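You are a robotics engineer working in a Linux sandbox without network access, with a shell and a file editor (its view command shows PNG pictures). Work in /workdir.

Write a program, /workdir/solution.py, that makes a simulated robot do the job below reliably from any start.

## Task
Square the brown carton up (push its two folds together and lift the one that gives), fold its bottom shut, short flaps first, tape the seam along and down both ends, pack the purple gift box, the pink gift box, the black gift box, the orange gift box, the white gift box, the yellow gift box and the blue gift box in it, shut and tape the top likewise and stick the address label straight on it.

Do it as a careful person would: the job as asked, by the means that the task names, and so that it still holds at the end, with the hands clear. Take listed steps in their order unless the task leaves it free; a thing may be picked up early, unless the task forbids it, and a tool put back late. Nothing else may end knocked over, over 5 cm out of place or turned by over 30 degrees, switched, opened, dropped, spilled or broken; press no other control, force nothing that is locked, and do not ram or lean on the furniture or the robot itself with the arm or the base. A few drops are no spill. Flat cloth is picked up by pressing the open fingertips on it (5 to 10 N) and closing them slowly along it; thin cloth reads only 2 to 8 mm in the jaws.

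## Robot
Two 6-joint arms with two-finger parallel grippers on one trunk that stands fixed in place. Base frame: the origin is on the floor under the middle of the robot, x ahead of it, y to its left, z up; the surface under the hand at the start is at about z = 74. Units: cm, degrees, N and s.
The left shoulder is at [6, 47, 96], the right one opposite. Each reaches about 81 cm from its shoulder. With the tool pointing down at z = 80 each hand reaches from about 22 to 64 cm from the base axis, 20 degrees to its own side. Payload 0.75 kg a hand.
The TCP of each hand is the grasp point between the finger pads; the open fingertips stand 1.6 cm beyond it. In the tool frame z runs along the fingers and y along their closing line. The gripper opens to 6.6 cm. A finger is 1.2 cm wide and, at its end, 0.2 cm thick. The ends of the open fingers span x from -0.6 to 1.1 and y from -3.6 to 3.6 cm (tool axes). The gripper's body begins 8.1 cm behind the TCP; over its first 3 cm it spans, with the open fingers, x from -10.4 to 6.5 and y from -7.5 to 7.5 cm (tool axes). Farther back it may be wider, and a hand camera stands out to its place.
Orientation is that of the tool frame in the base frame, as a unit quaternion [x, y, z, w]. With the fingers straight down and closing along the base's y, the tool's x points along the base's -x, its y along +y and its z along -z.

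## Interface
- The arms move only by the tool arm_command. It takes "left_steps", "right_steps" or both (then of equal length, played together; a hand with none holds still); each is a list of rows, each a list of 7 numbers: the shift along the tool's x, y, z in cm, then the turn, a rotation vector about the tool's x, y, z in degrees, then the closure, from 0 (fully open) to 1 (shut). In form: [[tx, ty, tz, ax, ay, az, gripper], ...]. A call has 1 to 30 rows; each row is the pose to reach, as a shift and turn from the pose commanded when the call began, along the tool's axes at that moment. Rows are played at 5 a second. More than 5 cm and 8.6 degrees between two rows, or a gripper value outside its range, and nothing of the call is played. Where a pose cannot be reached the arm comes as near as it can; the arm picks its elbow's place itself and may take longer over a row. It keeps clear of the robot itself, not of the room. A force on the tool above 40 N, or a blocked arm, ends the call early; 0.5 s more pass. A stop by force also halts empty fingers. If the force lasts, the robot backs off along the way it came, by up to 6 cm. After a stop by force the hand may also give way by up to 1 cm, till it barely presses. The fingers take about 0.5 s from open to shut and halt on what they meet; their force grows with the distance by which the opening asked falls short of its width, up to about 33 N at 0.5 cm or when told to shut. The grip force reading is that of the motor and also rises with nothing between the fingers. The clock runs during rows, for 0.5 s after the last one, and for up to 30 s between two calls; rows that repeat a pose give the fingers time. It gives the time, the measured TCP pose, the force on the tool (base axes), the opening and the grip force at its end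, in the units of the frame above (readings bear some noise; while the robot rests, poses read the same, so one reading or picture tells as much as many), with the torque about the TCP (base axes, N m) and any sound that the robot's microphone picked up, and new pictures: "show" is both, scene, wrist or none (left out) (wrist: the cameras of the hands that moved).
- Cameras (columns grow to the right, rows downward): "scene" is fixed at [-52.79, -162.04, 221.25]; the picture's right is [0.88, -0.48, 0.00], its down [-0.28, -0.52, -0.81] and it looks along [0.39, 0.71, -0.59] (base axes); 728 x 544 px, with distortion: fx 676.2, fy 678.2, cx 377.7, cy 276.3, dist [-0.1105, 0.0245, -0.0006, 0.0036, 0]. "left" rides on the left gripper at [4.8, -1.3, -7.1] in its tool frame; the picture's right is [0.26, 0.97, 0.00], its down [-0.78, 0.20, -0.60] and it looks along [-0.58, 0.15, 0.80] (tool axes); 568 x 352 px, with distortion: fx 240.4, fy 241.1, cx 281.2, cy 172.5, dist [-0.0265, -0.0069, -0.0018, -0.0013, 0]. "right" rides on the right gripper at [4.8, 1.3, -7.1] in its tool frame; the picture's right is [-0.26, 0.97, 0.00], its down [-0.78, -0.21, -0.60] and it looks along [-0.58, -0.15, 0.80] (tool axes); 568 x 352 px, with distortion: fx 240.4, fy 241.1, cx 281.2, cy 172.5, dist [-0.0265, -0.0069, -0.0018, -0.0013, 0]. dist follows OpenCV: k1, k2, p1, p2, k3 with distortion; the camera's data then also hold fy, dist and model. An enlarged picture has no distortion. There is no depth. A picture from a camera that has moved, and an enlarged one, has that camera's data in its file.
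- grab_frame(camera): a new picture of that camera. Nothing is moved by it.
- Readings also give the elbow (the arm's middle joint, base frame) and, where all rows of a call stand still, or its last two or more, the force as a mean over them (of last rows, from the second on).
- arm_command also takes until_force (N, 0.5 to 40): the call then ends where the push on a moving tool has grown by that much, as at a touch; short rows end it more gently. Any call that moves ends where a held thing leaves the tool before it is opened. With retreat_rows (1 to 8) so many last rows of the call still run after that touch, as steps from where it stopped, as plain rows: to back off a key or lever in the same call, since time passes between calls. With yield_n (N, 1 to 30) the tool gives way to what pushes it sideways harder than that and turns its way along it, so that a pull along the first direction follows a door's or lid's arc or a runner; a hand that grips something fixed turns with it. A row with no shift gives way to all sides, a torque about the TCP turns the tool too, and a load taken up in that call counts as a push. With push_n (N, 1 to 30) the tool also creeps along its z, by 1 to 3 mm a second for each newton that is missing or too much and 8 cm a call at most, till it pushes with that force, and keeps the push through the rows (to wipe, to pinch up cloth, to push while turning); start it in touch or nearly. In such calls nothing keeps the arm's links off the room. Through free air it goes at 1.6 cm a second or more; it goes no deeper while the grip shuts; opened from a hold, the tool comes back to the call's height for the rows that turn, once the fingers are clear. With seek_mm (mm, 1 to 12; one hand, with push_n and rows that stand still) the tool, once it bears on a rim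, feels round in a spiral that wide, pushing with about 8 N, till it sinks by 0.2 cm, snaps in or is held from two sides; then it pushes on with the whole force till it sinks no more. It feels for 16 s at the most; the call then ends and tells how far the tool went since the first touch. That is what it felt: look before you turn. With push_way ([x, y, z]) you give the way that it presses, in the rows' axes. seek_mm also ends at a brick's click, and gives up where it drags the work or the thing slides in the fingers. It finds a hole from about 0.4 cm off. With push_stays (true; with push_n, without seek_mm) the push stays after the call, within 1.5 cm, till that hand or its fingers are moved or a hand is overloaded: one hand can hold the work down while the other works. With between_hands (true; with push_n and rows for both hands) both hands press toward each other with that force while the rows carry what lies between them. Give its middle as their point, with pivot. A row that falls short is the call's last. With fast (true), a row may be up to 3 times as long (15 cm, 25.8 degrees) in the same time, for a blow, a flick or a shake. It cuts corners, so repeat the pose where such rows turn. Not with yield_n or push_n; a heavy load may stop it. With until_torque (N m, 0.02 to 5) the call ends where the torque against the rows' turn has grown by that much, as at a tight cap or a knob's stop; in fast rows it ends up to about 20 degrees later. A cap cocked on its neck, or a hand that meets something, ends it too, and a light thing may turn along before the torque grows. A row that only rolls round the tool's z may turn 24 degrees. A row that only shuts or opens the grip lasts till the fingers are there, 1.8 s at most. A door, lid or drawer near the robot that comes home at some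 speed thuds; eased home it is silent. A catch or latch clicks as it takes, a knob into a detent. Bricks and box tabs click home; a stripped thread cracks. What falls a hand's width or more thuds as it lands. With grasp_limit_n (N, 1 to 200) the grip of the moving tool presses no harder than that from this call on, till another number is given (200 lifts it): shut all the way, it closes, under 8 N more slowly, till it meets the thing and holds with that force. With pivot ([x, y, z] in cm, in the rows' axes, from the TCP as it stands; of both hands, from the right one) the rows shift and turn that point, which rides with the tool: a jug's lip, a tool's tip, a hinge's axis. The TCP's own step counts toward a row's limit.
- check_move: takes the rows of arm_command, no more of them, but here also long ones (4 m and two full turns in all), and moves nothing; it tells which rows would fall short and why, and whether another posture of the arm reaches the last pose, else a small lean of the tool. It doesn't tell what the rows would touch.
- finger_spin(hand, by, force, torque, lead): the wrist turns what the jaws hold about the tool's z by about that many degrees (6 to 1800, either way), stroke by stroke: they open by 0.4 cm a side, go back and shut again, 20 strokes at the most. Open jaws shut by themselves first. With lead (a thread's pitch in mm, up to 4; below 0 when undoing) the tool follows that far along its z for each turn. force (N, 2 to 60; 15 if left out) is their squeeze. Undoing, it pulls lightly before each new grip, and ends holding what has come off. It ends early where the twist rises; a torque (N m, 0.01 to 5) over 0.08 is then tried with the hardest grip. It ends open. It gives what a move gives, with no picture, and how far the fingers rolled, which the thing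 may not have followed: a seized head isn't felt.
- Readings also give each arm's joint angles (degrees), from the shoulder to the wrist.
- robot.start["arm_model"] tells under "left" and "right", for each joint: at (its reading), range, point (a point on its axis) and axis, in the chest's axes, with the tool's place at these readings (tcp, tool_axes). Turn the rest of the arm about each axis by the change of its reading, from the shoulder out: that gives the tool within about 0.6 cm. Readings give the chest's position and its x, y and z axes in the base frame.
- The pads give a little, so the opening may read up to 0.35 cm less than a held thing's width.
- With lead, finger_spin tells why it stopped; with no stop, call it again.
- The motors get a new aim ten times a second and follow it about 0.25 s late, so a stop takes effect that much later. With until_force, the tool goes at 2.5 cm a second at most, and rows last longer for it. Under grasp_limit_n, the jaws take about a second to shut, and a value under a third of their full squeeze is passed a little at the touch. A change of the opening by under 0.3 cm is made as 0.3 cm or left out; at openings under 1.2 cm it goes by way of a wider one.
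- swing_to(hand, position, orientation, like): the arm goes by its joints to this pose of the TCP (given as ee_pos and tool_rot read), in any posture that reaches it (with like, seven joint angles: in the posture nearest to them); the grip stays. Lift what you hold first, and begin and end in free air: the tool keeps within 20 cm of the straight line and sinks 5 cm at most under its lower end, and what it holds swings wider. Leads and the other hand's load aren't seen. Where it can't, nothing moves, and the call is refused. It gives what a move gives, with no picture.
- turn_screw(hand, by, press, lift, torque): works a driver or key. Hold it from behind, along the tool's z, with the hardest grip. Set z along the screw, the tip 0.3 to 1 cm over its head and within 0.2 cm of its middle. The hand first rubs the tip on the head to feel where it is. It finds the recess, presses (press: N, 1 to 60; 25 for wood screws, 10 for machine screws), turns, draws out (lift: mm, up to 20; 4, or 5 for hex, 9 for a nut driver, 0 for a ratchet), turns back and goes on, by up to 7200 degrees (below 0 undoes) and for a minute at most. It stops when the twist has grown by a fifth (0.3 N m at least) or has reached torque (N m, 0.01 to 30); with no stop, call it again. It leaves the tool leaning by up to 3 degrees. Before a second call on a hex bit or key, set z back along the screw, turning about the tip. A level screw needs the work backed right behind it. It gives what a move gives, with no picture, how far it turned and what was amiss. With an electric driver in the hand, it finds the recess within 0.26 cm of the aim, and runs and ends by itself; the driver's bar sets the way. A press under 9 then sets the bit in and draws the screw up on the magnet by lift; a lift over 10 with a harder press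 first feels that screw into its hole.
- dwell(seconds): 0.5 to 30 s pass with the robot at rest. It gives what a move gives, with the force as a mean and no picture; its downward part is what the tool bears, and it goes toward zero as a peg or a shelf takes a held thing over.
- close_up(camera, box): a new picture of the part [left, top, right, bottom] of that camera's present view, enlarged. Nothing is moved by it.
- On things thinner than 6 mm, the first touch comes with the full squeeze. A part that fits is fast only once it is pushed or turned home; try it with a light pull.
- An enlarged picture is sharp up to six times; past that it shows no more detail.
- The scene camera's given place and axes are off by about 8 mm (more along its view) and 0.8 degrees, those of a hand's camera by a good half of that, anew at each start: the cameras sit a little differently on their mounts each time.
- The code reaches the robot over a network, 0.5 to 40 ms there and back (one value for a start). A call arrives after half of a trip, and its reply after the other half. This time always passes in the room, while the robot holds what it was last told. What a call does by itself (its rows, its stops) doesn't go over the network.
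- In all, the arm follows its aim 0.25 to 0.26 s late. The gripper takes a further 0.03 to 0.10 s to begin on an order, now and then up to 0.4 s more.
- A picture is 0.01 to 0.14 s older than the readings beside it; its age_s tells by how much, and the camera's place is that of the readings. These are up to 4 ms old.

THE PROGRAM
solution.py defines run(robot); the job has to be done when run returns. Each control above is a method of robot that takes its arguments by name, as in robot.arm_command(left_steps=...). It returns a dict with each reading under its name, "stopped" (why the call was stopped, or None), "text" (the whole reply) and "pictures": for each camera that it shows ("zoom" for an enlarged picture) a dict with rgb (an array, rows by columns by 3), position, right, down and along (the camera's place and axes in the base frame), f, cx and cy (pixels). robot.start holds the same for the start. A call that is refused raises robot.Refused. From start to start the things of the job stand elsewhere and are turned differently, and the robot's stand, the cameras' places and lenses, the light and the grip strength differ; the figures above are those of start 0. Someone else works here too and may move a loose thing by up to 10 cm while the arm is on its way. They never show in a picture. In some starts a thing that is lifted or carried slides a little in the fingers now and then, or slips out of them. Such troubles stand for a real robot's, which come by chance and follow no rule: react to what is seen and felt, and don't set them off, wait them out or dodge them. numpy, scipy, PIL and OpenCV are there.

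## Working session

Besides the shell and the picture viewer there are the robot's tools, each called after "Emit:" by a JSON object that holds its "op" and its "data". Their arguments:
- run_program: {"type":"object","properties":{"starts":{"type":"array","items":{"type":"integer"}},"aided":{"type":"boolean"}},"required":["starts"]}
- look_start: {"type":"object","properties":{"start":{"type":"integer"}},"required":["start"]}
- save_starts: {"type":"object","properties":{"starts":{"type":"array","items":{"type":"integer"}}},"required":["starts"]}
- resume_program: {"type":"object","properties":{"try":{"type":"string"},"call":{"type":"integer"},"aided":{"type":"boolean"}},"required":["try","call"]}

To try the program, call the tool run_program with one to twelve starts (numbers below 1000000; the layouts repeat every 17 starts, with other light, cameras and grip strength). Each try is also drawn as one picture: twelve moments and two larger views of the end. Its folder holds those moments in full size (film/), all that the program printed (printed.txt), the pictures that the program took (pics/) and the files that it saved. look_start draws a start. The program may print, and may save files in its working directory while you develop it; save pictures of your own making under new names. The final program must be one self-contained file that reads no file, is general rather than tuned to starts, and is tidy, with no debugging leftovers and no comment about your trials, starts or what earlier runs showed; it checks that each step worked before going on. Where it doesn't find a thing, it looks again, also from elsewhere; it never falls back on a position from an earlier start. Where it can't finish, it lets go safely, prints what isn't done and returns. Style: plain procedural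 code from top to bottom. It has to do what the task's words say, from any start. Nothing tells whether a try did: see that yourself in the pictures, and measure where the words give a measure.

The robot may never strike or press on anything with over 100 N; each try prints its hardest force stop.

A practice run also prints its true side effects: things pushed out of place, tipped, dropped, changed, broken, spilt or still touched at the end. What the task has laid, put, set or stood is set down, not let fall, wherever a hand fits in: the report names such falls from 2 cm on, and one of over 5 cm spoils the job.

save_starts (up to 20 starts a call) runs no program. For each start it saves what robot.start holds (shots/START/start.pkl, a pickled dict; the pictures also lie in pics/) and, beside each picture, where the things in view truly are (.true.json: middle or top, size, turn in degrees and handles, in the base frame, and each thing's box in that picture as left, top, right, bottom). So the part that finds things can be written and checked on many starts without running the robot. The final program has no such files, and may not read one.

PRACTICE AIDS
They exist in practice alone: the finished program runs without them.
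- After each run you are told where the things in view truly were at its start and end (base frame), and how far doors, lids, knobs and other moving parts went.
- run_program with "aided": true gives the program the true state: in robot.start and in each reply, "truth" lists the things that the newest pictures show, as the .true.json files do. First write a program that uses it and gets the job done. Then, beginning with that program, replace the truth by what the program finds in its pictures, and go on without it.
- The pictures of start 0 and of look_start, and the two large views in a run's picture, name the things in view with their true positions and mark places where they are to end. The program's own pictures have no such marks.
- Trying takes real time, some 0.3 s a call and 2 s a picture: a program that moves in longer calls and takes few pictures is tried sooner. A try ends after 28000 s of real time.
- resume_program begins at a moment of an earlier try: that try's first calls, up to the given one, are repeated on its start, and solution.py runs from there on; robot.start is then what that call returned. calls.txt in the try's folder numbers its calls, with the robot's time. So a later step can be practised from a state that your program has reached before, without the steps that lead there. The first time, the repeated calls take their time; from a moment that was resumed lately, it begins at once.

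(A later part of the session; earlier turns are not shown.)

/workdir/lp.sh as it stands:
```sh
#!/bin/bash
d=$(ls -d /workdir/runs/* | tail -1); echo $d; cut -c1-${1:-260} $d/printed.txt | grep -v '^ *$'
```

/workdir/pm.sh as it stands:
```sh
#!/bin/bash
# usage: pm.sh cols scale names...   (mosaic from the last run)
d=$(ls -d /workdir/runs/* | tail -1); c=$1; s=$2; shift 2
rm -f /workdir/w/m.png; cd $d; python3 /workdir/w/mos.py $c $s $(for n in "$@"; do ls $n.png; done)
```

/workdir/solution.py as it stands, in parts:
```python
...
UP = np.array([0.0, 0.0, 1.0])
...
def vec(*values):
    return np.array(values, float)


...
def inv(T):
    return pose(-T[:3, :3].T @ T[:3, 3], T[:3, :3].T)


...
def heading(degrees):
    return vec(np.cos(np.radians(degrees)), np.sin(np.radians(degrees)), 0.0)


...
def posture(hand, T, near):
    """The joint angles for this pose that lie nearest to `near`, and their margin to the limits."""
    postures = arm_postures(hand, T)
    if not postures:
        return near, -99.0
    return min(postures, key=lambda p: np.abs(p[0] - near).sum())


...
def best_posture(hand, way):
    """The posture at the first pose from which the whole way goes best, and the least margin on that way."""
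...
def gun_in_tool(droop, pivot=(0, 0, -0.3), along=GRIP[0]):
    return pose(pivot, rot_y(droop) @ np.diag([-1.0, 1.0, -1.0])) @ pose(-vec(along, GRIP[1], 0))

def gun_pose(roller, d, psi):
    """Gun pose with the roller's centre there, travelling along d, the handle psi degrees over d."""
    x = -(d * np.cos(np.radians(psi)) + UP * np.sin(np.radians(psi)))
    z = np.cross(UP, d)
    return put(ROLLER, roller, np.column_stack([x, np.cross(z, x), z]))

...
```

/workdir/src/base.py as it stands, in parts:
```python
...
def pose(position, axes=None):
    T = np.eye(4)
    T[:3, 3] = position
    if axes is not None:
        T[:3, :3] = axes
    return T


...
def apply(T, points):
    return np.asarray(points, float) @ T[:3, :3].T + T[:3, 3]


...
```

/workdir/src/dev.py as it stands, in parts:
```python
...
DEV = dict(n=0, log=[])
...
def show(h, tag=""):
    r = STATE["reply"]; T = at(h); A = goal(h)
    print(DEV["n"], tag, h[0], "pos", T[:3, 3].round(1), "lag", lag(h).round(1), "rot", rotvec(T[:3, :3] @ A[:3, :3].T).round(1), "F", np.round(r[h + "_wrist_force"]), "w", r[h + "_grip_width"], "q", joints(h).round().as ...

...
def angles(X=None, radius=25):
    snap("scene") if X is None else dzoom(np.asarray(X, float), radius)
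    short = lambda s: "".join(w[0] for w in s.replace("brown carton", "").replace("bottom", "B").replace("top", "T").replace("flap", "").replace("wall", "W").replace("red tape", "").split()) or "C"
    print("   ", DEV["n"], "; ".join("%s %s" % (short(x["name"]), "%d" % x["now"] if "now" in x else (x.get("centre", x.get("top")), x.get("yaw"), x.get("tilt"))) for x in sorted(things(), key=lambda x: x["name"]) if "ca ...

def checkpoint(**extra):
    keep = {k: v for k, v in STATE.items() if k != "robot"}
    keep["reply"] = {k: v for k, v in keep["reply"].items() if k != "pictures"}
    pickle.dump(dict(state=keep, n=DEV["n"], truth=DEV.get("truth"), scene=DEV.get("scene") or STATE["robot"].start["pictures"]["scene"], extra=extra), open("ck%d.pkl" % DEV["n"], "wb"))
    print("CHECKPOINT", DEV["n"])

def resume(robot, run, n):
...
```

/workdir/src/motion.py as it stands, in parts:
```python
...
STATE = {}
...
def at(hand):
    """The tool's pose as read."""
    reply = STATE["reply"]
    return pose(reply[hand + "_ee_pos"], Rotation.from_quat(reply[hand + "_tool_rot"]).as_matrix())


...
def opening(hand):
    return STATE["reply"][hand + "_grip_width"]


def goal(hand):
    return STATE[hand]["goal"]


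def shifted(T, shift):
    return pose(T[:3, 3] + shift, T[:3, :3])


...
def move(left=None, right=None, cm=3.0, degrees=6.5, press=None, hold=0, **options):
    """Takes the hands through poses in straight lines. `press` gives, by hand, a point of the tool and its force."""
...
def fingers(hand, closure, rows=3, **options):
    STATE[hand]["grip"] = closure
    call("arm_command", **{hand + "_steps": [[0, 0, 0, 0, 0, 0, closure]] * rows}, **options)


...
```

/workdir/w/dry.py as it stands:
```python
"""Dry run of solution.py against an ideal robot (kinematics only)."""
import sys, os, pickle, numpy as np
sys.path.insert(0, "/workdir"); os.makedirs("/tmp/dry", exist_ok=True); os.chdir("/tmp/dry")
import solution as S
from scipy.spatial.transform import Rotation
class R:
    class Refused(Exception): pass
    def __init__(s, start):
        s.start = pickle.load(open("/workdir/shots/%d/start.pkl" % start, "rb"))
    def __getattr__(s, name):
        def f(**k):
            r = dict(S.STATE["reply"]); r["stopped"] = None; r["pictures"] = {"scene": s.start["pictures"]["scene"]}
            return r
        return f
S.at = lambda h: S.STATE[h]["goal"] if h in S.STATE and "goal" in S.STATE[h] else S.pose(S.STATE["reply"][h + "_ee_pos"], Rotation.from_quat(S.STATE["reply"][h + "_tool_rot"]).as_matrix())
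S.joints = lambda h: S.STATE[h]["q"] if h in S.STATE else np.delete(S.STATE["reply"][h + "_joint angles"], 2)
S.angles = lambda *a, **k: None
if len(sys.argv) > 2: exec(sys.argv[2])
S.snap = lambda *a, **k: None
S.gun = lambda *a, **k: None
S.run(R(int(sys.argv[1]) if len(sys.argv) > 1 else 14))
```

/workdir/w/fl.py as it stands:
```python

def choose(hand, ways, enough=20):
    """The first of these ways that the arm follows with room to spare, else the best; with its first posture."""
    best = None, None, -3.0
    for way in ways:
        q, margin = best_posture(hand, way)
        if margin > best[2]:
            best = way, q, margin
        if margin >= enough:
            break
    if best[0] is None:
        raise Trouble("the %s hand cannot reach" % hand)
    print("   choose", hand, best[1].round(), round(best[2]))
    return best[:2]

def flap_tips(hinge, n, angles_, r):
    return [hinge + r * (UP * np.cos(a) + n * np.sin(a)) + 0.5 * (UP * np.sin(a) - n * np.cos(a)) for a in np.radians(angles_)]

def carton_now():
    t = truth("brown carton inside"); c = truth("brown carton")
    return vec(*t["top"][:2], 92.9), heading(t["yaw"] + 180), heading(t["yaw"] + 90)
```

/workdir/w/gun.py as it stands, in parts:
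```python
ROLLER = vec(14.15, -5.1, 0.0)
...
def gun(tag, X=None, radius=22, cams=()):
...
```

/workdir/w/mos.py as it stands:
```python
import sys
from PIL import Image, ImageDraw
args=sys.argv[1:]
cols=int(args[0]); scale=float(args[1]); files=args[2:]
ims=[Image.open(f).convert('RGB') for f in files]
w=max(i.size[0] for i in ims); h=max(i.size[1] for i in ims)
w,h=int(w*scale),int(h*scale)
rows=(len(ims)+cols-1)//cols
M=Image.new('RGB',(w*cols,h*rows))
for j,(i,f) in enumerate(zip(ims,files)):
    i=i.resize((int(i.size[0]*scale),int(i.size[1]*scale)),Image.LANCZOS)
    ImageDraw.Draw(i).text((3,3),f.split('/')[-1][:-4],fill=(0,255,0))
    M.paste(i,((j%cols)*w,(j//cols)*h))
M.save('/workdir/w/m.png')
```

Emit:
{"op": "resume_program", "data": {"try": "047_start14", "call": 132, "aided": true}}

```text
start 14: the program ran to its end; ended at 195 s after 9 calls; force stops 0; side effects: order carton front bottom is still touched; order gun is still touched; picture: runs/048_start14/film.png
truly, at the start (base frame, cm): brown carton middle [45.9, 2.7, 74.2], turned -89.0 degrees; purple gift box middle [57.8, 40.5, 75.9], turned -136.0 degrees; brown carton inside top [41.4, 2.6, 82.8], turned -89.0 degrees; pink gift box middle [43.4, 30.6, 75.9], turned -79.0 degrees; black gift box middle [35.3, 38.9, 75.9], turned 1.0 degrees; orange gift box middle [43.5, 44.0, 75.9], turned 94.0 degrees; white gift box middle [33.1, -46.1, 75.9], turned 173.0 degrees; yellow gift box middle [46.2, -47.7, 75.9], turned 86.0 degrees; blue gift box middle [57.9, -45.5, 75.9], turned 121.0 degrees; address label middle [62.5, 25.3, 81.5], turned -79.0 degrees; brown carton left bottom flap middle [36.9, 6.1, 74.9], turned to 0.0 degrees (shut 90.0, open 0.0);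 brown carton back bottom flap middle [36.8, -14.4, 75.2], turned to 0.0 degrees (shut 90.0, open 0.0); brown carton left wall middle [45.9, 6.2, 74.9], turned to 2.0 degrees (shut 90.0, open 0.0); brown carton right bottom flap middle [37.2, -17.9, 74.5], turned to -0.0 degrees (shut 90.0, open 0.0); brown carton front bottom flap middle [36.5, 2.5, 74.2], turned to 0.0 degrees (shut 90.0, open 0.0); brown carton back wall middle [46.2, -14.3, 75.2], turned to 178.0 degrees (shut 90.0, open 0.0)
truly, at the end (base frame, cm): brown carton middle [32.9, 8.4, 87.6], turned -28.0 degrees; purple gift box middle [57.8, 40.5, 75.9], turned -136.0 degrees; brown carton inside top [36.9, 16.1, 92.1], turned -28.0 degrees; pink gift box middle [43.4, 30.6, 75.9], turned -79.0 degrees; black gift box middle [35.3, 38.9, 75.9], turned 1.0 degrees; orange gift box middle [43.5, 44.0, 75.9], turned 94.0 degrees; white gift box middle [33.1, -46.1, 75.9], turned 173.0 degrees; yellow gift box middle [46.2, -47.7, 75.9], turned 86.0 degrees; blue gift box middle [57.6, -46.4, 75.9], turned 121.0 degrees; address label middle [62.5, 25.3, 81.5], turned -79.0 degrees; brown carton front bottom flap middle [34.9, 12.3, 92.7], turned to 89.5 degrees (shut 90.0, open 0.0); brown carton left bottom flap middle [30.0, 19.8, 92.3], turned to 89.7 degrees (shut 90.0, open 0.0); brown carton left wall middle [26.1, 21.8, 87.6], turned to 90.1 degrees (shut 90.0, open 0.0); red tape gun middle [36.5, -29.7, 112.8], turned 131.0 degrees; brown carton back bottom flap middle [39.4, 21.0, 95.6], turned to 48.2 degrees (shut 90.0, open 0.0); brown carton right bottom flap middle [43.9, 12.5, 92.3], turned to 89.7 degrees (shut 90.0, open 0.0)
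truly, parts that move: brown carton left bottom flap turns from 90 (shut) to 0 (open) degrees: 0 at the start, 0 to 90.8 on the way, 89.7 at the end; brown carton back bottom flap turns from 90 (shut) to 0 (open) degrees: 0 at the start, 0 to 85.1 on the way, 48.2 at the end; brown carton left wall turns from 90 (shut) to 0 (open) degrees: 2 at the start, 2 to 90.1 on the way, 90.1 at the end; brown carton right bottom flap turns from 90 (shut) to 0 (open) degrees: -0 at the start, -0 to 90.2 on the way, 89.7 at the end; brown carton front bottom flap turns from 90 (shut) to 0 (open) degrees: 0 at the start, 0 to 90.3 on the way, 89.5 at the end; brown carton back wall turns from 90 (shut) to 0 (open) degrees: 178 at the start, 91.8 to 178 on the way, 91.8 at the end; brown carton right wall turns from 90 (shut) to 0 (open) degrees: 87.7 at the start, 87.7 to 87.7 on the way, 87.7 at the end
    135 C ([29.8, -10.5, 87.6], -50.0, 90); bB 85; bW 92; fB 90; i ([36.5, -5.0, 92.1], -50.0, None); lB 90; rB 90; rW 87
    137 C ([29.6, -10.6, 87.6], -52.0, 90); bB 48; bW 91; fB 53; i ([36.4, -5.3, 92.1], -52.0, None); lB 88; rB 88; g ([36.4, -29.7, 112.7], 132.0, 90)
CHECKPOINT 141
```

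```bash
cd /workdir && python3 w/mos.py 3 0.7 w/m1.png runs/048*/z*.png runs/048*/l1*.png
```

```text
(no output)
```

View /workdir/w/m.png

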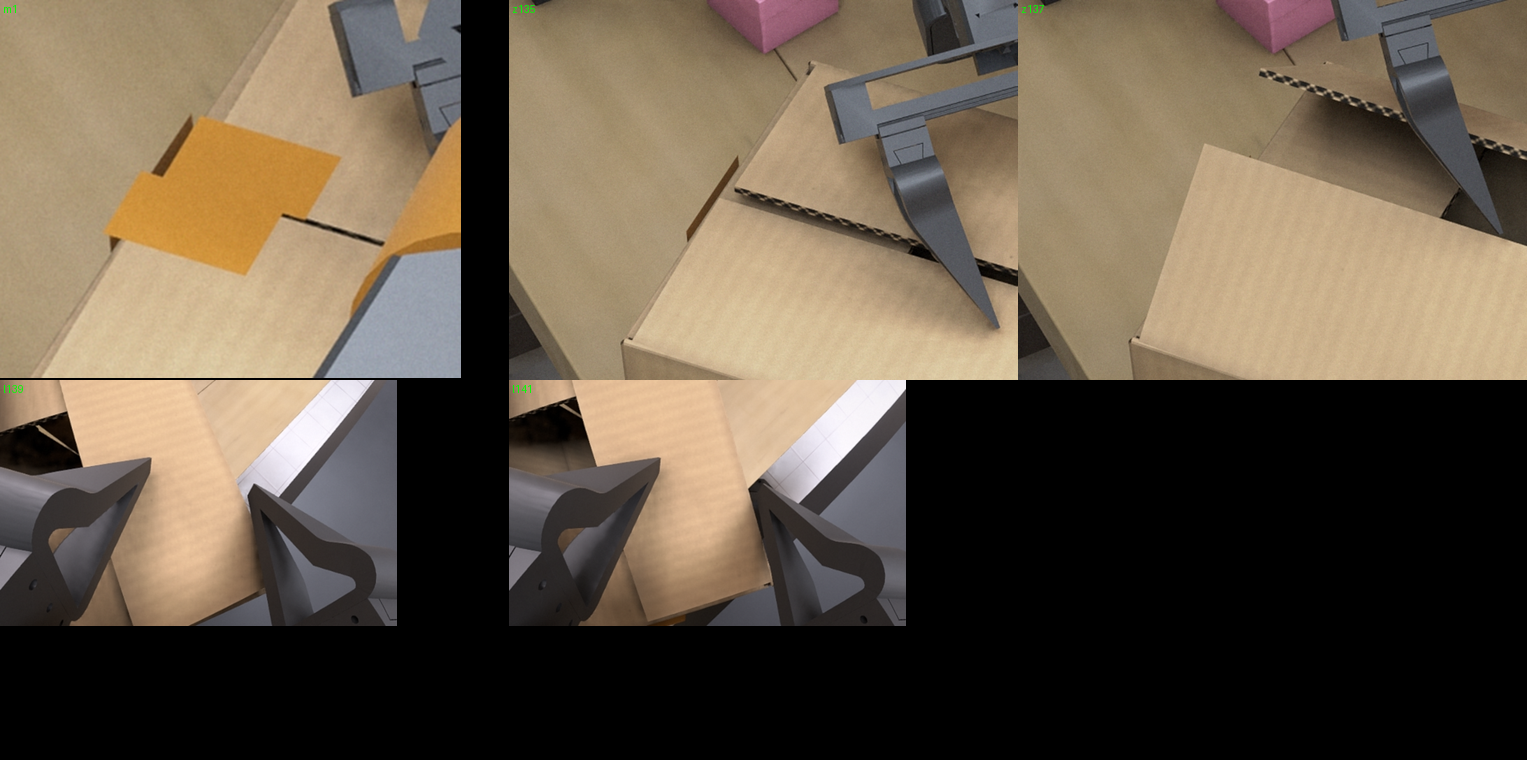

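```bash
cd /workdir
cat > w/t11.py <<'EOF'
import sys; sys.path.insert(0,"/workdir")
from solution import *
def margin(mid, hd, sign, droop, show=False):
    u = heading(hd) * sign
    M = inv(gun_in_tool(droop, (0, 0, -1.5)))
    way = [gun_pose(mid + a * u + b * UP, u, psi) @ M for a, b, psi in ((-16, -4, 82), (-13.2, -4, 82), (-13.2, 2.2, 75), (-8, 1.2, 60), (2, 1.2, 55), (13, 2.2, 45), (13.2, -4, 35), (16, -4, 55))]
    q, m = best_posture("right", way)
    if show and q is not None:
        for T in way:
            q, mm = posture("right", T, q); print("     ", q.round(), round(mm))
    return m
if __name__ == "__main__":
  for sign, droop, hds in ((1, 0, (140, 155, 170, 185, 200)), (1, 40, (140, 155, 170, 185, 200)), (-1, 135, (100, 115, 130, 145, 160)), (-1, 180, (100, 115, 130, 145, 160))):
    print("sign", sign, "droop", droop, hds)
    for y in (2, -5, -12):
        print("   y %3d " % y, " | ".join("x%d " % x + " ".join("%3d" % max(-9, min(margin(vec(x, y, z), hd, sign, droop) for z in (92.9, 84.5))) for hd in hds) for x in (33, 38, 43, 48)))
EOF
python3 w/t11.py; cat w/maps.py | head -30
```

```text
sign 1 droop 0 (140, 155, 170, 185, 200)
   y   2  x33  -9  -9  -9   0  -9 | x38  -9  -9  -9  -9  -9 | x43  -9  -9  -9  -9  -9 | x48  -9  -9  -9  -9  -9
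   y  -5  x33  -9  -9  -9   0  14 | x38  -9  -9  -9  13  -9 | x43  -9  -9  -4  -9  -9 | x48  -9  -9  -9  -9  -9
   y -12  x33  -9  -9  -9   0   5 | x38  -9  -9  -9  15   0 | x43  -9  -9  -1  10  -9 | x48  -9  -9  11  -9  -9
sign 1 droop 40 (140, 155, 170, 185, 200)
   y   2  x33  -9  -9  -9  -9  -9 | x38  -9  -9  -9  -9  -9 | x43  -9  -9  -9  -9  -9 | x48  -9  -9  -9  -9  -9
   y  -5  x33  -9  -9  -9  -9  -9 | x38  -9  -9  -9  -9  -9 | x43  -9  -9  -9  -9  -9 | x48  -9  -9  -9  -9  -9
   y -12  x33  -9  -9  -9  -9  -9 | x38  -9  -9  -9  -9  -9 | x43  -9  -9  -9  -9  -9 | x48  -9  -9  -9  -9  -9
sign -1 droop 135 (100, 115, 130, 145, 160)
   y   2  x33  -9  -9  14  23  -9 | x38  -9  -9   5  -9  -9 | x43  -9  -9  -9  -9  -9 | x48  -9  -9  -9  -9  -9
   y  -5  x33  -9  22  23  27  -9 | x38  -9  19  25   0  -9 | x43  -9   6  27  -9  -9 | x48  -9  -9  -9  -9  -9
   y -12  x33  12  21  23  26  -9 | x38  17  23  25  12  -9 | x43  18  23  27  -9  -9 | x48  -9  26  -2  -9  -9
sign -1 droop 180 (100, 115, 130, 145, 160)
   y   2  x33  -9  18  27  26  20 | x38  -9  17  27  24  10 | x43  -9  12  26  19  -9 | x48  -9  -9  25   8  -9
   y  -5  x33  19  24  26  24  22 | x38  19  26  27  24  15 | x43  15  27  27  22   0 | x48  -9  27  25  13  -9
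   y -12  x33  13  21  24  21  22 | x38  23  25  25  21  18 | x43  25  26  25  22   6 | x48  27  27  24  15  -9
import json, glob, numpy as np, cv2
exec(open('/workdir/src/base.py').read())
K=2.9
tiles=[]
for s in range(17):
    T={}
    for f in glob.glob(f'/workdir/shots/{s}/pics/*.true.json'):
        for t in json.load(open(f))['things']: T.setdefault(t['name'],t)
    im=np.full((int(80*K),int(130*K),3),255,np.uint8)
    px=lambda p:(int((62-p[1])*K),int((88-p[0])*K))
    def rect(c,yaw,a,b,col,th=-1,off=(0,0)):
        e=heading(yaw);n=heading(yaw+90)
        P=np.array([px(np.array([c[0],c[1],0])+e*(i*a/2+off[0])+n*(j*b/2+off[1])) for i,j in((1,1),(1,-1),(-1,-1),(-1,1))])
        if th<0: cv2.fillPoly(im,[P],col)
        else: cv2.polylines(im,[P],True,col,th)
    for x in range(20,90,20): cv2.line(im,px((x,70)),px((x,-70)),(220,220,220))
    for y in range(-60,70,20): cv2.line(im,px((0,y)),px((90,y)),(220,220,220) if y else (150,150,150))
    c=T.get('brown carton')
    if c:
        rect(c['centre'],c['yaw'],41,27.5,(140,190,220),off=(8.5,0)); rect(c['centre'],c['yaw'],24,27.5,(40,90,120),1)
    cols=dict(purple=(160,40,120),pink=(200,170,255),black=(0,0,0),orange=(0,130,255),white=(190,190,190),yellow=(0,220,240),blue=(255,60,0))
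    for n,t in T.items():
        if 'gift box' in n and 'goal' not in n: rect(t['centre'],t['yaw'],5,5,cols[n.split()[0]])
        if n=='label feeder': rect(t['centre'],t['yaw'],12,12,(80,80,80))
        if n=='red tape gun': rect(t['centre'],t['yaw'],30.7,12.6,(0,0,255),1)
    if 'address label' in T: t=T['address label']; rect(t['centre'],t['yaw'],7.6,11.4,(0,160,0),1)
    cv2.putText(im,str(s),(3,15),0,0.5,(0,0,0))
    cv2.rectangle(im,(0,0),(im.shape[1]-1,im.shape[0]-1),(0,0,0))
    tiles.append(im)
tiles+= [tiles[0]*0+255]*3
```

```bash
cd /workdir && cat > w/e28.py <<'EOF'

def trial(robot):
    resume(robot, 47, 132)
    mid = vec(36.5, -5.0, 92.9); u = heading(130); v = heading(40)
    K = pose((4.96, 2.19, 8.01), Rotation.from_matrix([[0.697, -0.034, -0.716], [0.025, 0.999, -0.023], [0.717, -0.001, 0.697]]).as_matrix()); M = inv(K); RP = apply(K, ROLLER)
    P = lambda a, c, psi, b=-0.4: gun_pose(mid + a * u + b * v + c * UP, -u, psi) @ M
    def look(tag):
        r = apply(at("right"), RP) - mid
        print(DEV["n"], tag, "roller", np.array([r @ u, r @ v, r[2]]).round(1), "F", np.round(STATE["reply"]["right_wrist_force"]), "w", opening("right"))
    move(right=[P(11.5, -1, 70), P(12.5, 2, 70), P(10.5, 2, 68), P(10, 0, 68)], cm=1); look("top")
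    L = goal("left")
    move(left=[shifted(L, 4 * UP), shifted(L, 4 * UP + 7 * v + 3 * u)]); fingers("left", 1); move(left=shifted(L, 0.5 * UP + 6.5 * v + 3 * u), cm=1); show("left")
    angles(mid, 16)
    checkpoint()
    for a, c in ((7, 1.5), (3, 1.0), (-1, 0.5), (-5, 0.0), (-9, -0.5), (-11, -1.0)):
        move(right=[P(a + 3, c, 62), P(a, c, 62)], cm=1); look("at %s" % c); gun("", mid, 16)
    checkpoint()
EOF
./mk.sh src/base.py src/motion.py src/dev.py w/fl.py w/gun.py w/e28.py
python3 w/dry.py 14 | grep -i troub
```

```text
444 /workdir/solution.py
```

Emit:
{"op": "resume_program", "data": {"try": "047_start14", "call": 132, "aided": true}}

```text
start 14: the program ran to its end; ended at 200 s after 17 calls; force stops 0; side effects: order carton back bottom is still touched; order gun is still touched; picture: runs/049_start14/film.png
truly, at the start (base frame, cm): brown carton middle [45.9, 2.7, 74.2], turned -89.0 degrees; purple gift box middle [57.8, 40.5, 75.9], turned -136.0 degrees; brown carton inside top [41.4, 2.6, 82.8], turned -89.0 degrees; pink gift box middle [43.4, 30.6, 75.9], turned -79.0 degrees; black gift box middle [35.3, 38.9, 75.9], turned 1.0 degrees; orange gift box middle [43.5, 44.0, 75.9], turned 94.0 degrees; white gift box middle [33.1, -46.1, 75.9], turned 173.0 degrees; yellow gift box middle [46.2, -47.7, 75.9], turned 86.0 degrees; blue gift box middle [57.9, -45.5, 75.9], turned 121.0 degrees; address label middle [62.5, 25.3, 81.5], turned -79.0 degrees; brown carton left bottom flap middle [36.9, 6.1, 74.9], turned to 0.0 degrees (shut 90.0, open 0.0); brown carton back bottom flap middle [36.8, -14.4, 75.2], turned to 0.0 degrees (shut 90.0, open 0.0); brown carton left wall middle [45.9, 6.2, 74.9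], turned to 2.0 degrees (shut 90.0, open 0.0); brown carton right bottom flap middle [37.2, -17.9, 74.5], turned to -0.0 degrees (shut 90.0, open 0.0); brown carton front bottom flap middle [36.5, 2.5, 74.2], turned to 0.0 degrees (shut 90.0, open 0.0); brown carton back wall middle [46.2, -14.3, 75.2], turned to 178.0 degrees (shut 90.0, open 0.0)
truly, at the end (base frame, cm): brown carton middle [29.9, -10.5, 87.6], turned -51.0 degrees; purple gift box middle [57.8, 40.5, 75.9], turned -136.0 degrees; brown carton inside top [36.6, -5.0, 92.1], turned -51.0 degrees; pink gift box middle [43.4, 30.6, 75.9], turned -79.0 degrees; black gift box middle [35.3, 38.9, 75.9], turned 1.0 degrees; orange gift box middle [43.5, 44.0, 75.9], turned 94.0 degrees; white gift box middle [33.1, -46.1, 75.9], turned 173.0 degrees; yellow gift box middle [46.2, -47.7, 75.9], turned 86.0 degrees; blue gift box middle [57.6, -46.4, 75.9], turned 121.0 degrees; address label middle [62.5, 25.3, 81.5], turned -79.0 degrees; brown carton back bottom flap middle [40.4, -2.7, 92.7], turned to 90.3 degrees (shut 90.0, open 0.0); brown carton back wall middle [43.8, 0.0, 87.6], turned to 92.3 degrees (shut 90.0, open 0.0); brown carton right bottom flap middle [42.0, -11.2, 92.3], turned to 90.1 degrees (shut 90.0, open 0.0); brown carton left bottom flap middle [31.7, 0.7, 92.3], turned to 90.0 degrees (shut 90.0, open 0.0); brown carton front bottom flap middle [33.3, -7.8, 92.7], turned to 90.3 degrees (shut 90.0, open 0.0); red tape gun middle [44.2, -14.2, 108.6], turned 128.0 degrees
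truly, parts that move: brown carton left bottom flap turns from 90 (shut) to 0 (open) degrees: 0 at the start, 0 to 90.8 on the way, 90 at the end; brown carton back bottom flap turns from 90 (shut) to 0 (open) degrees: 0 at the start, 0 to 90.3 on the way, 90.3 at the end; brown carton left wall turns from 90 (shut) to 0 (open) degrees: 2 at the start, 2 to 87.7 on the way, 87.7 at the end; brown carton right bottom flap turns from 90 (shut) to 0 (open) degrees: -0 at the start, -0 to 90.2 on the way, 90.1 at the end; brown carton front bottom flap turns from 90 (shut) to 0 (open) degrees: 0 at the start, 0 to 90.3 on the way, 90.3 at the end; brown carton back wall turns from 90 (shut) to 0 (open) degrees: 178 at the start, 92.3 to 178 on the way, 92.3 at the end; brown carton right wall turns from 90 (shut) to 0 (open) degrees: 87.7 at the start, 87.7 to 87.7 on the way, 87.7 at the end
 0.1 1.4] F [ 6.  6. -0.] w 2.16
     141 None tilt 90 yaw 130.0 centre [35.5, -4.3, 108.9] handle [39.4, -8.9, 116.3] in tool [5.3 2.1 8.1] [-1.3  0.1  1.4] droop 135 w 2.16
142 at 0.5 roller [-0.2  0.2  1.5] F [-5. -3. -5.] w 2.16
     143 None tilt 90 yaw 129.0 centre [38.0, -7.3, 108.9] handle [41.9, -12.0, 116.2] in tool [5.3 2.  8.1] [-1.2  0.1  1.5] droop 135 w 2.16
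144 at 0.0 roller [-3.7  0.2  1.5] F [-5. -2. -1.] w 2.16
     145 None tilt 90 yaw 129.0 centre [40.4, -10.2, 108.8] handle [44.4, -14.9, 116.0] in tool [5.4 2.  8.1] [-1.3  0.   1.6] droop 136 w 2.16
146 at -0.5 roller [-7.4  0.4  1.4] F [-5. -1.  2.] w 2.16
     147 None tilt 90 yaw 129.0 centre [42.9, -13.0, 108.7] handle [46.9, -17.9, 115.8] in tool [5.4 2.1 8.1] [-1.2  0.   1.5] droop 135 w 2.16
148 at -1.0 roller [-9.2  0.6  1.1] F [-5. -1.  0.] w 2.19
     149 None tilt 89 yaw 128.0 centre [44.2, -14.2, 108.6] handle [48.3, -19.5, 115.4] in tool [5.2 2.3 8. ] [-1.2 -0.1  1.5] droop 134 w 2.19
CHECKPOINT 149
```

```bash
cd /workdir && ./lp.sh 160; ./pm.sh 4 0.5 'z*'
```

```text
/workdir/runs/049_start14
133 top roller [10.8  0.1  1.3] F [3. 5. 4.] w 2.16
136  l pos [42.9 -0.8 95.1] lag [ 0.2 -0.4  1.9] rot [-1.7 -1.   0.3] F [ 4. -1. 12.] w 0.0 q [40 36 70 52 56 95]
    137 C ([29.8, -10.6, 87.6], -51.0, 90); bB 90; bW 92; fB 90; i ([36.5, -5.1, 92.1], -51.0, None); lB 90; rB 90; rW 87; g ([29.8, 2.3, 109.0], 129.0, 89)
CHECKPOINT 137
138 at 1.5 roller [7.2 0.  1.5] F [ 6.  6. -2.] w 2.16
     139 None tilt 90 yaw 131.0 centre [33.0, -1.3, 109.0] handle [36.9, -5.8, 116.5] in tool [5.3 2.1 8.1] [-1.3  0.2  1.4] droop 135 w 2.16
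140 at 1.0 roller [3.5 0.1 1.4] F [ 6.  6. -0.] w 2.16
     141 None tilt 90 yaw 130.0 centre [35.5, -4.3, 108.9] handle [39.4, -8.9, 116.3] in tool [5.3 2.1 8.1] [-1.3  0.1  1.4] droop 135 w 2.16
142 at 0.5 roller [-0.2  0.2  1.5] F [-5. -3. -5.] w 2.16
     143 None tilt 90 yaw 129.0 centre [38.0, -7.3, 108.9] handle [41.9, -12.0, 116.2] in tool [5.3 2.  8.1] [-1.2  0.1  1.5] droop 135 w 2.16
144 at 0.0 roller [-3.7  0.2  1.5] F [-5. -2. -1.] w 2.16
     145 None tilt 90 yaw 129.0 centre [40.4, -10.2, 108.8] handle [44.4, -14.9, 116.0] in tool [5.4 2.  8.1] [-1.3  0.   1.6] droop 136 w 2.16
146 at -0.5 roller [-7.4  0.4  1.4] F [-5. -1.  2.] w 2.16
     147 None tilt 90 yaw 129.0 centre [42.9, -13.0, 108.7] handle [46.9, -17.9, 115.8] in tool [5.4 2.1 8.1] [-1.2  0.   1.5] droop 135 w 2.16
148 at -1.0 roller [-9.2  0.6  1.1] F [-5. -1.  0.] w 2.19
     149 None tilt 89 yaw 128.0 centre [44.2, -14.2, 108.6] handle [48.3, -19.5, 115.4] in tool [5.2 2.3 8. ] [-1.2 -0.1  1.5] droop 134 w 2.19
CHECKPOINT 149
```

View /workdir/w/m.png

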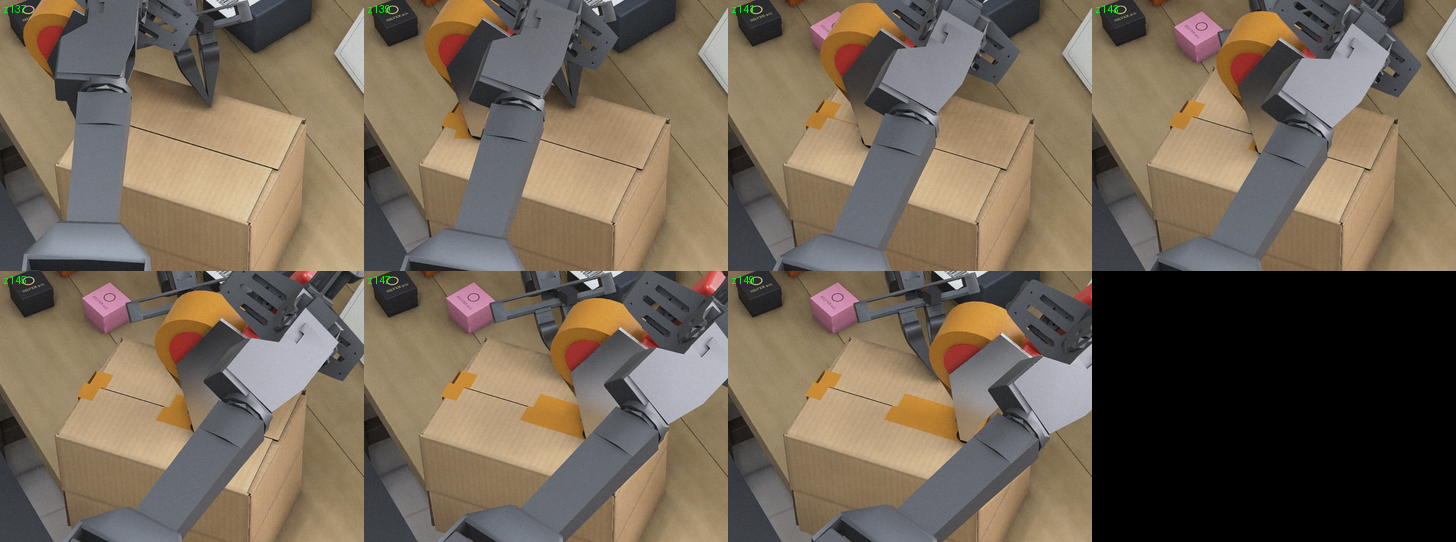

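```bash
cd /workdir && ls && cat src/base.py
```

```text
__pycache__
lp.sh
mk.sh
pics
pm.sh
runs
shots
solution.py
src
start0
w
import numpy as np
import cv2
from scipy.spatial.transform import Rotation

HANDS = ("left", "right")
UP = np.array([0.0, 0.0, 1.0])
TABLE = 74.0
UPPER_ARM, FOREARM, HAND_LENGTH, ELBOW_OFFSET = 30.6, 30.0, 20.0, 11.27
JOINT_LOW = np.array([-175.0, -104.0, 2.0, -175.0, -105.0, -175.0])
JOINT_HIGH = np.array([175.0, 70.0, 178.0, 175.0, 126.0, 175.0])
SHOULDER = {"left": np.array([6.0, 47.0, 96.0]), "right": np.array([6.0, -47.0, 96.0])}
SIDE = {"left": 1.0, "right": -1.0}


def vec(*values):
    return np.array(values, float)


def unit(v):
    v = np.asarray(v, float)
    return v / np.linalg.norm(v)


def turn(axis, degrees):
    return Rotation.from_rotvec(unit(axis) * np.radians(degrees)).as_matrix()


def pose(position, axes=None):
    T = np.eye(4)
    T[:3, 3] = position
    if axes is not None:
        T[:3, :3] = axes
    return T


def inv(T):
    return pose(-T[:3, :3].T @ T[:3, 3], T[:3, :3].T)


def apply(T, points):
    return np.asarray(points, float) @ T[:3, :3].T + T[:3, 3]


def rotvec(R):
    return np.degrees(Rotation.from_matrix(R).as_rotvec())


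def from_rotvec(v):
    return Rotation.from_rotvec(np.radians(v)).as_matrix()


def tool_axes(along, closing):
    """Tool frame with the fingers along `along`, closing as near to `closing` as can be."""
    z = unit(along)
    y = unit(np.asarray(closing, float) - z * np.dot(closing, z))
    return np.column_stack([np.cross(y, z), y, z])


def heading(degrees):
    return vec(np.cos(np.radians(degrees)), np.sin(np.radians(degrees)), 0.0)


def wrap(degrees, period=360.0):
    return (degrees + period / 2) % period - period / 2


def blend(A, B, t):
    return pose(A[:3, 3] + t * (B[:3, 3] - A[:3, 3]),
                A[:3, :3] @ from_rotvec(t * rotvec(A[:3, :3].T @ B[:3, :3])))


def rot_y(d):
    c, s = np.cos(np.radians(d)), np.sin(np.radians(d))
    return np.array([[c, 0, s], [0, 1, 0], [-s, 0, c]])


def rot_z(d):
    c, s = np.cos(np.radians(d)), np.sin(np.radians(d))
    return np.array([[c, -s, 0], [s, c, 0], [0, 0, 1]])


def arm_frames(hand, q):
    """Elbow, wrist and tool pose for the six joint angles."""
    s = SIDE[hand]
    waist = rot_z(-s * q[0])
    elbow = SHOULDER[hand] + waist @ rot_y(q[1] + ELBOW_OFFSET) @ UP * UPPER_ARM
    fore = waist @ rot_y(q[1] + q[2])
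    wrist = elbow + fore @ UP * FOREARM
    axes = fore @ rot_z(-s * q[3]) @ rot_y(q[4]) @ rot_z(-s * q[5])
    return elbow, wrist, pose(wrist + axes[:, 2] * HAND_LENGTH, axes)


def arm_postures(hand, T):
    """Both wrist postures (elbow up) that give this tool pose, each with its margin to the joint limits."""
    s = SIDE[hand]
    w = T[:3, 3] - T[:3, 2] * HAND_LENGTH - SHOULDER[hand]
    reach = np.linalg.norm(w)
    cosine = (reach ** 2 - UPPER_ARM ** 2 - FOREARM ** 2) / (2 * UPPER_ARM * FOREARM)
    if abs(cosine) > 1:
        return []
    bend = np.arccos(cosine)
    upper = np.degrees(np.arctan2(np.hypot(w[0], w[1]), w[2])
                       - np.arctan2(FOREARM * np.sin(bend), UPPER_ARM + FOREARM * cosine))
    q = [-s * np.degrees(np.arctan2(w[1], w[0])), upper - ELBOW_OFFSET, np.degrees(bend) + ELBOW_OFFSET]
    M = (rot_z(-s * q[0]) @ rot_y(q[1] + q[2])).T @ T[:3, :3]
    pitch = np.degrees(np.arccos(np.clip(M[2, 2], -1, 1)))
    first, last = np.degrees(np.arctan2(M[1, 2], M[0, 2])), np.degrees(np.arctan2(M[2, 1], -M[2, 0]))
    out = []
    for a, b, c in ((first, pitch, last), (wrap(first + 180), -pitch, wrap(last + 180))):
        full = np.array(q + [-s * a, b, -s * c])
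        margin = min((full - JOINT_LOW).min(), (JOINT_HIGH - full).min(), np.degrees(bend) - 10)
        out.append((full, margin))
    return out
```

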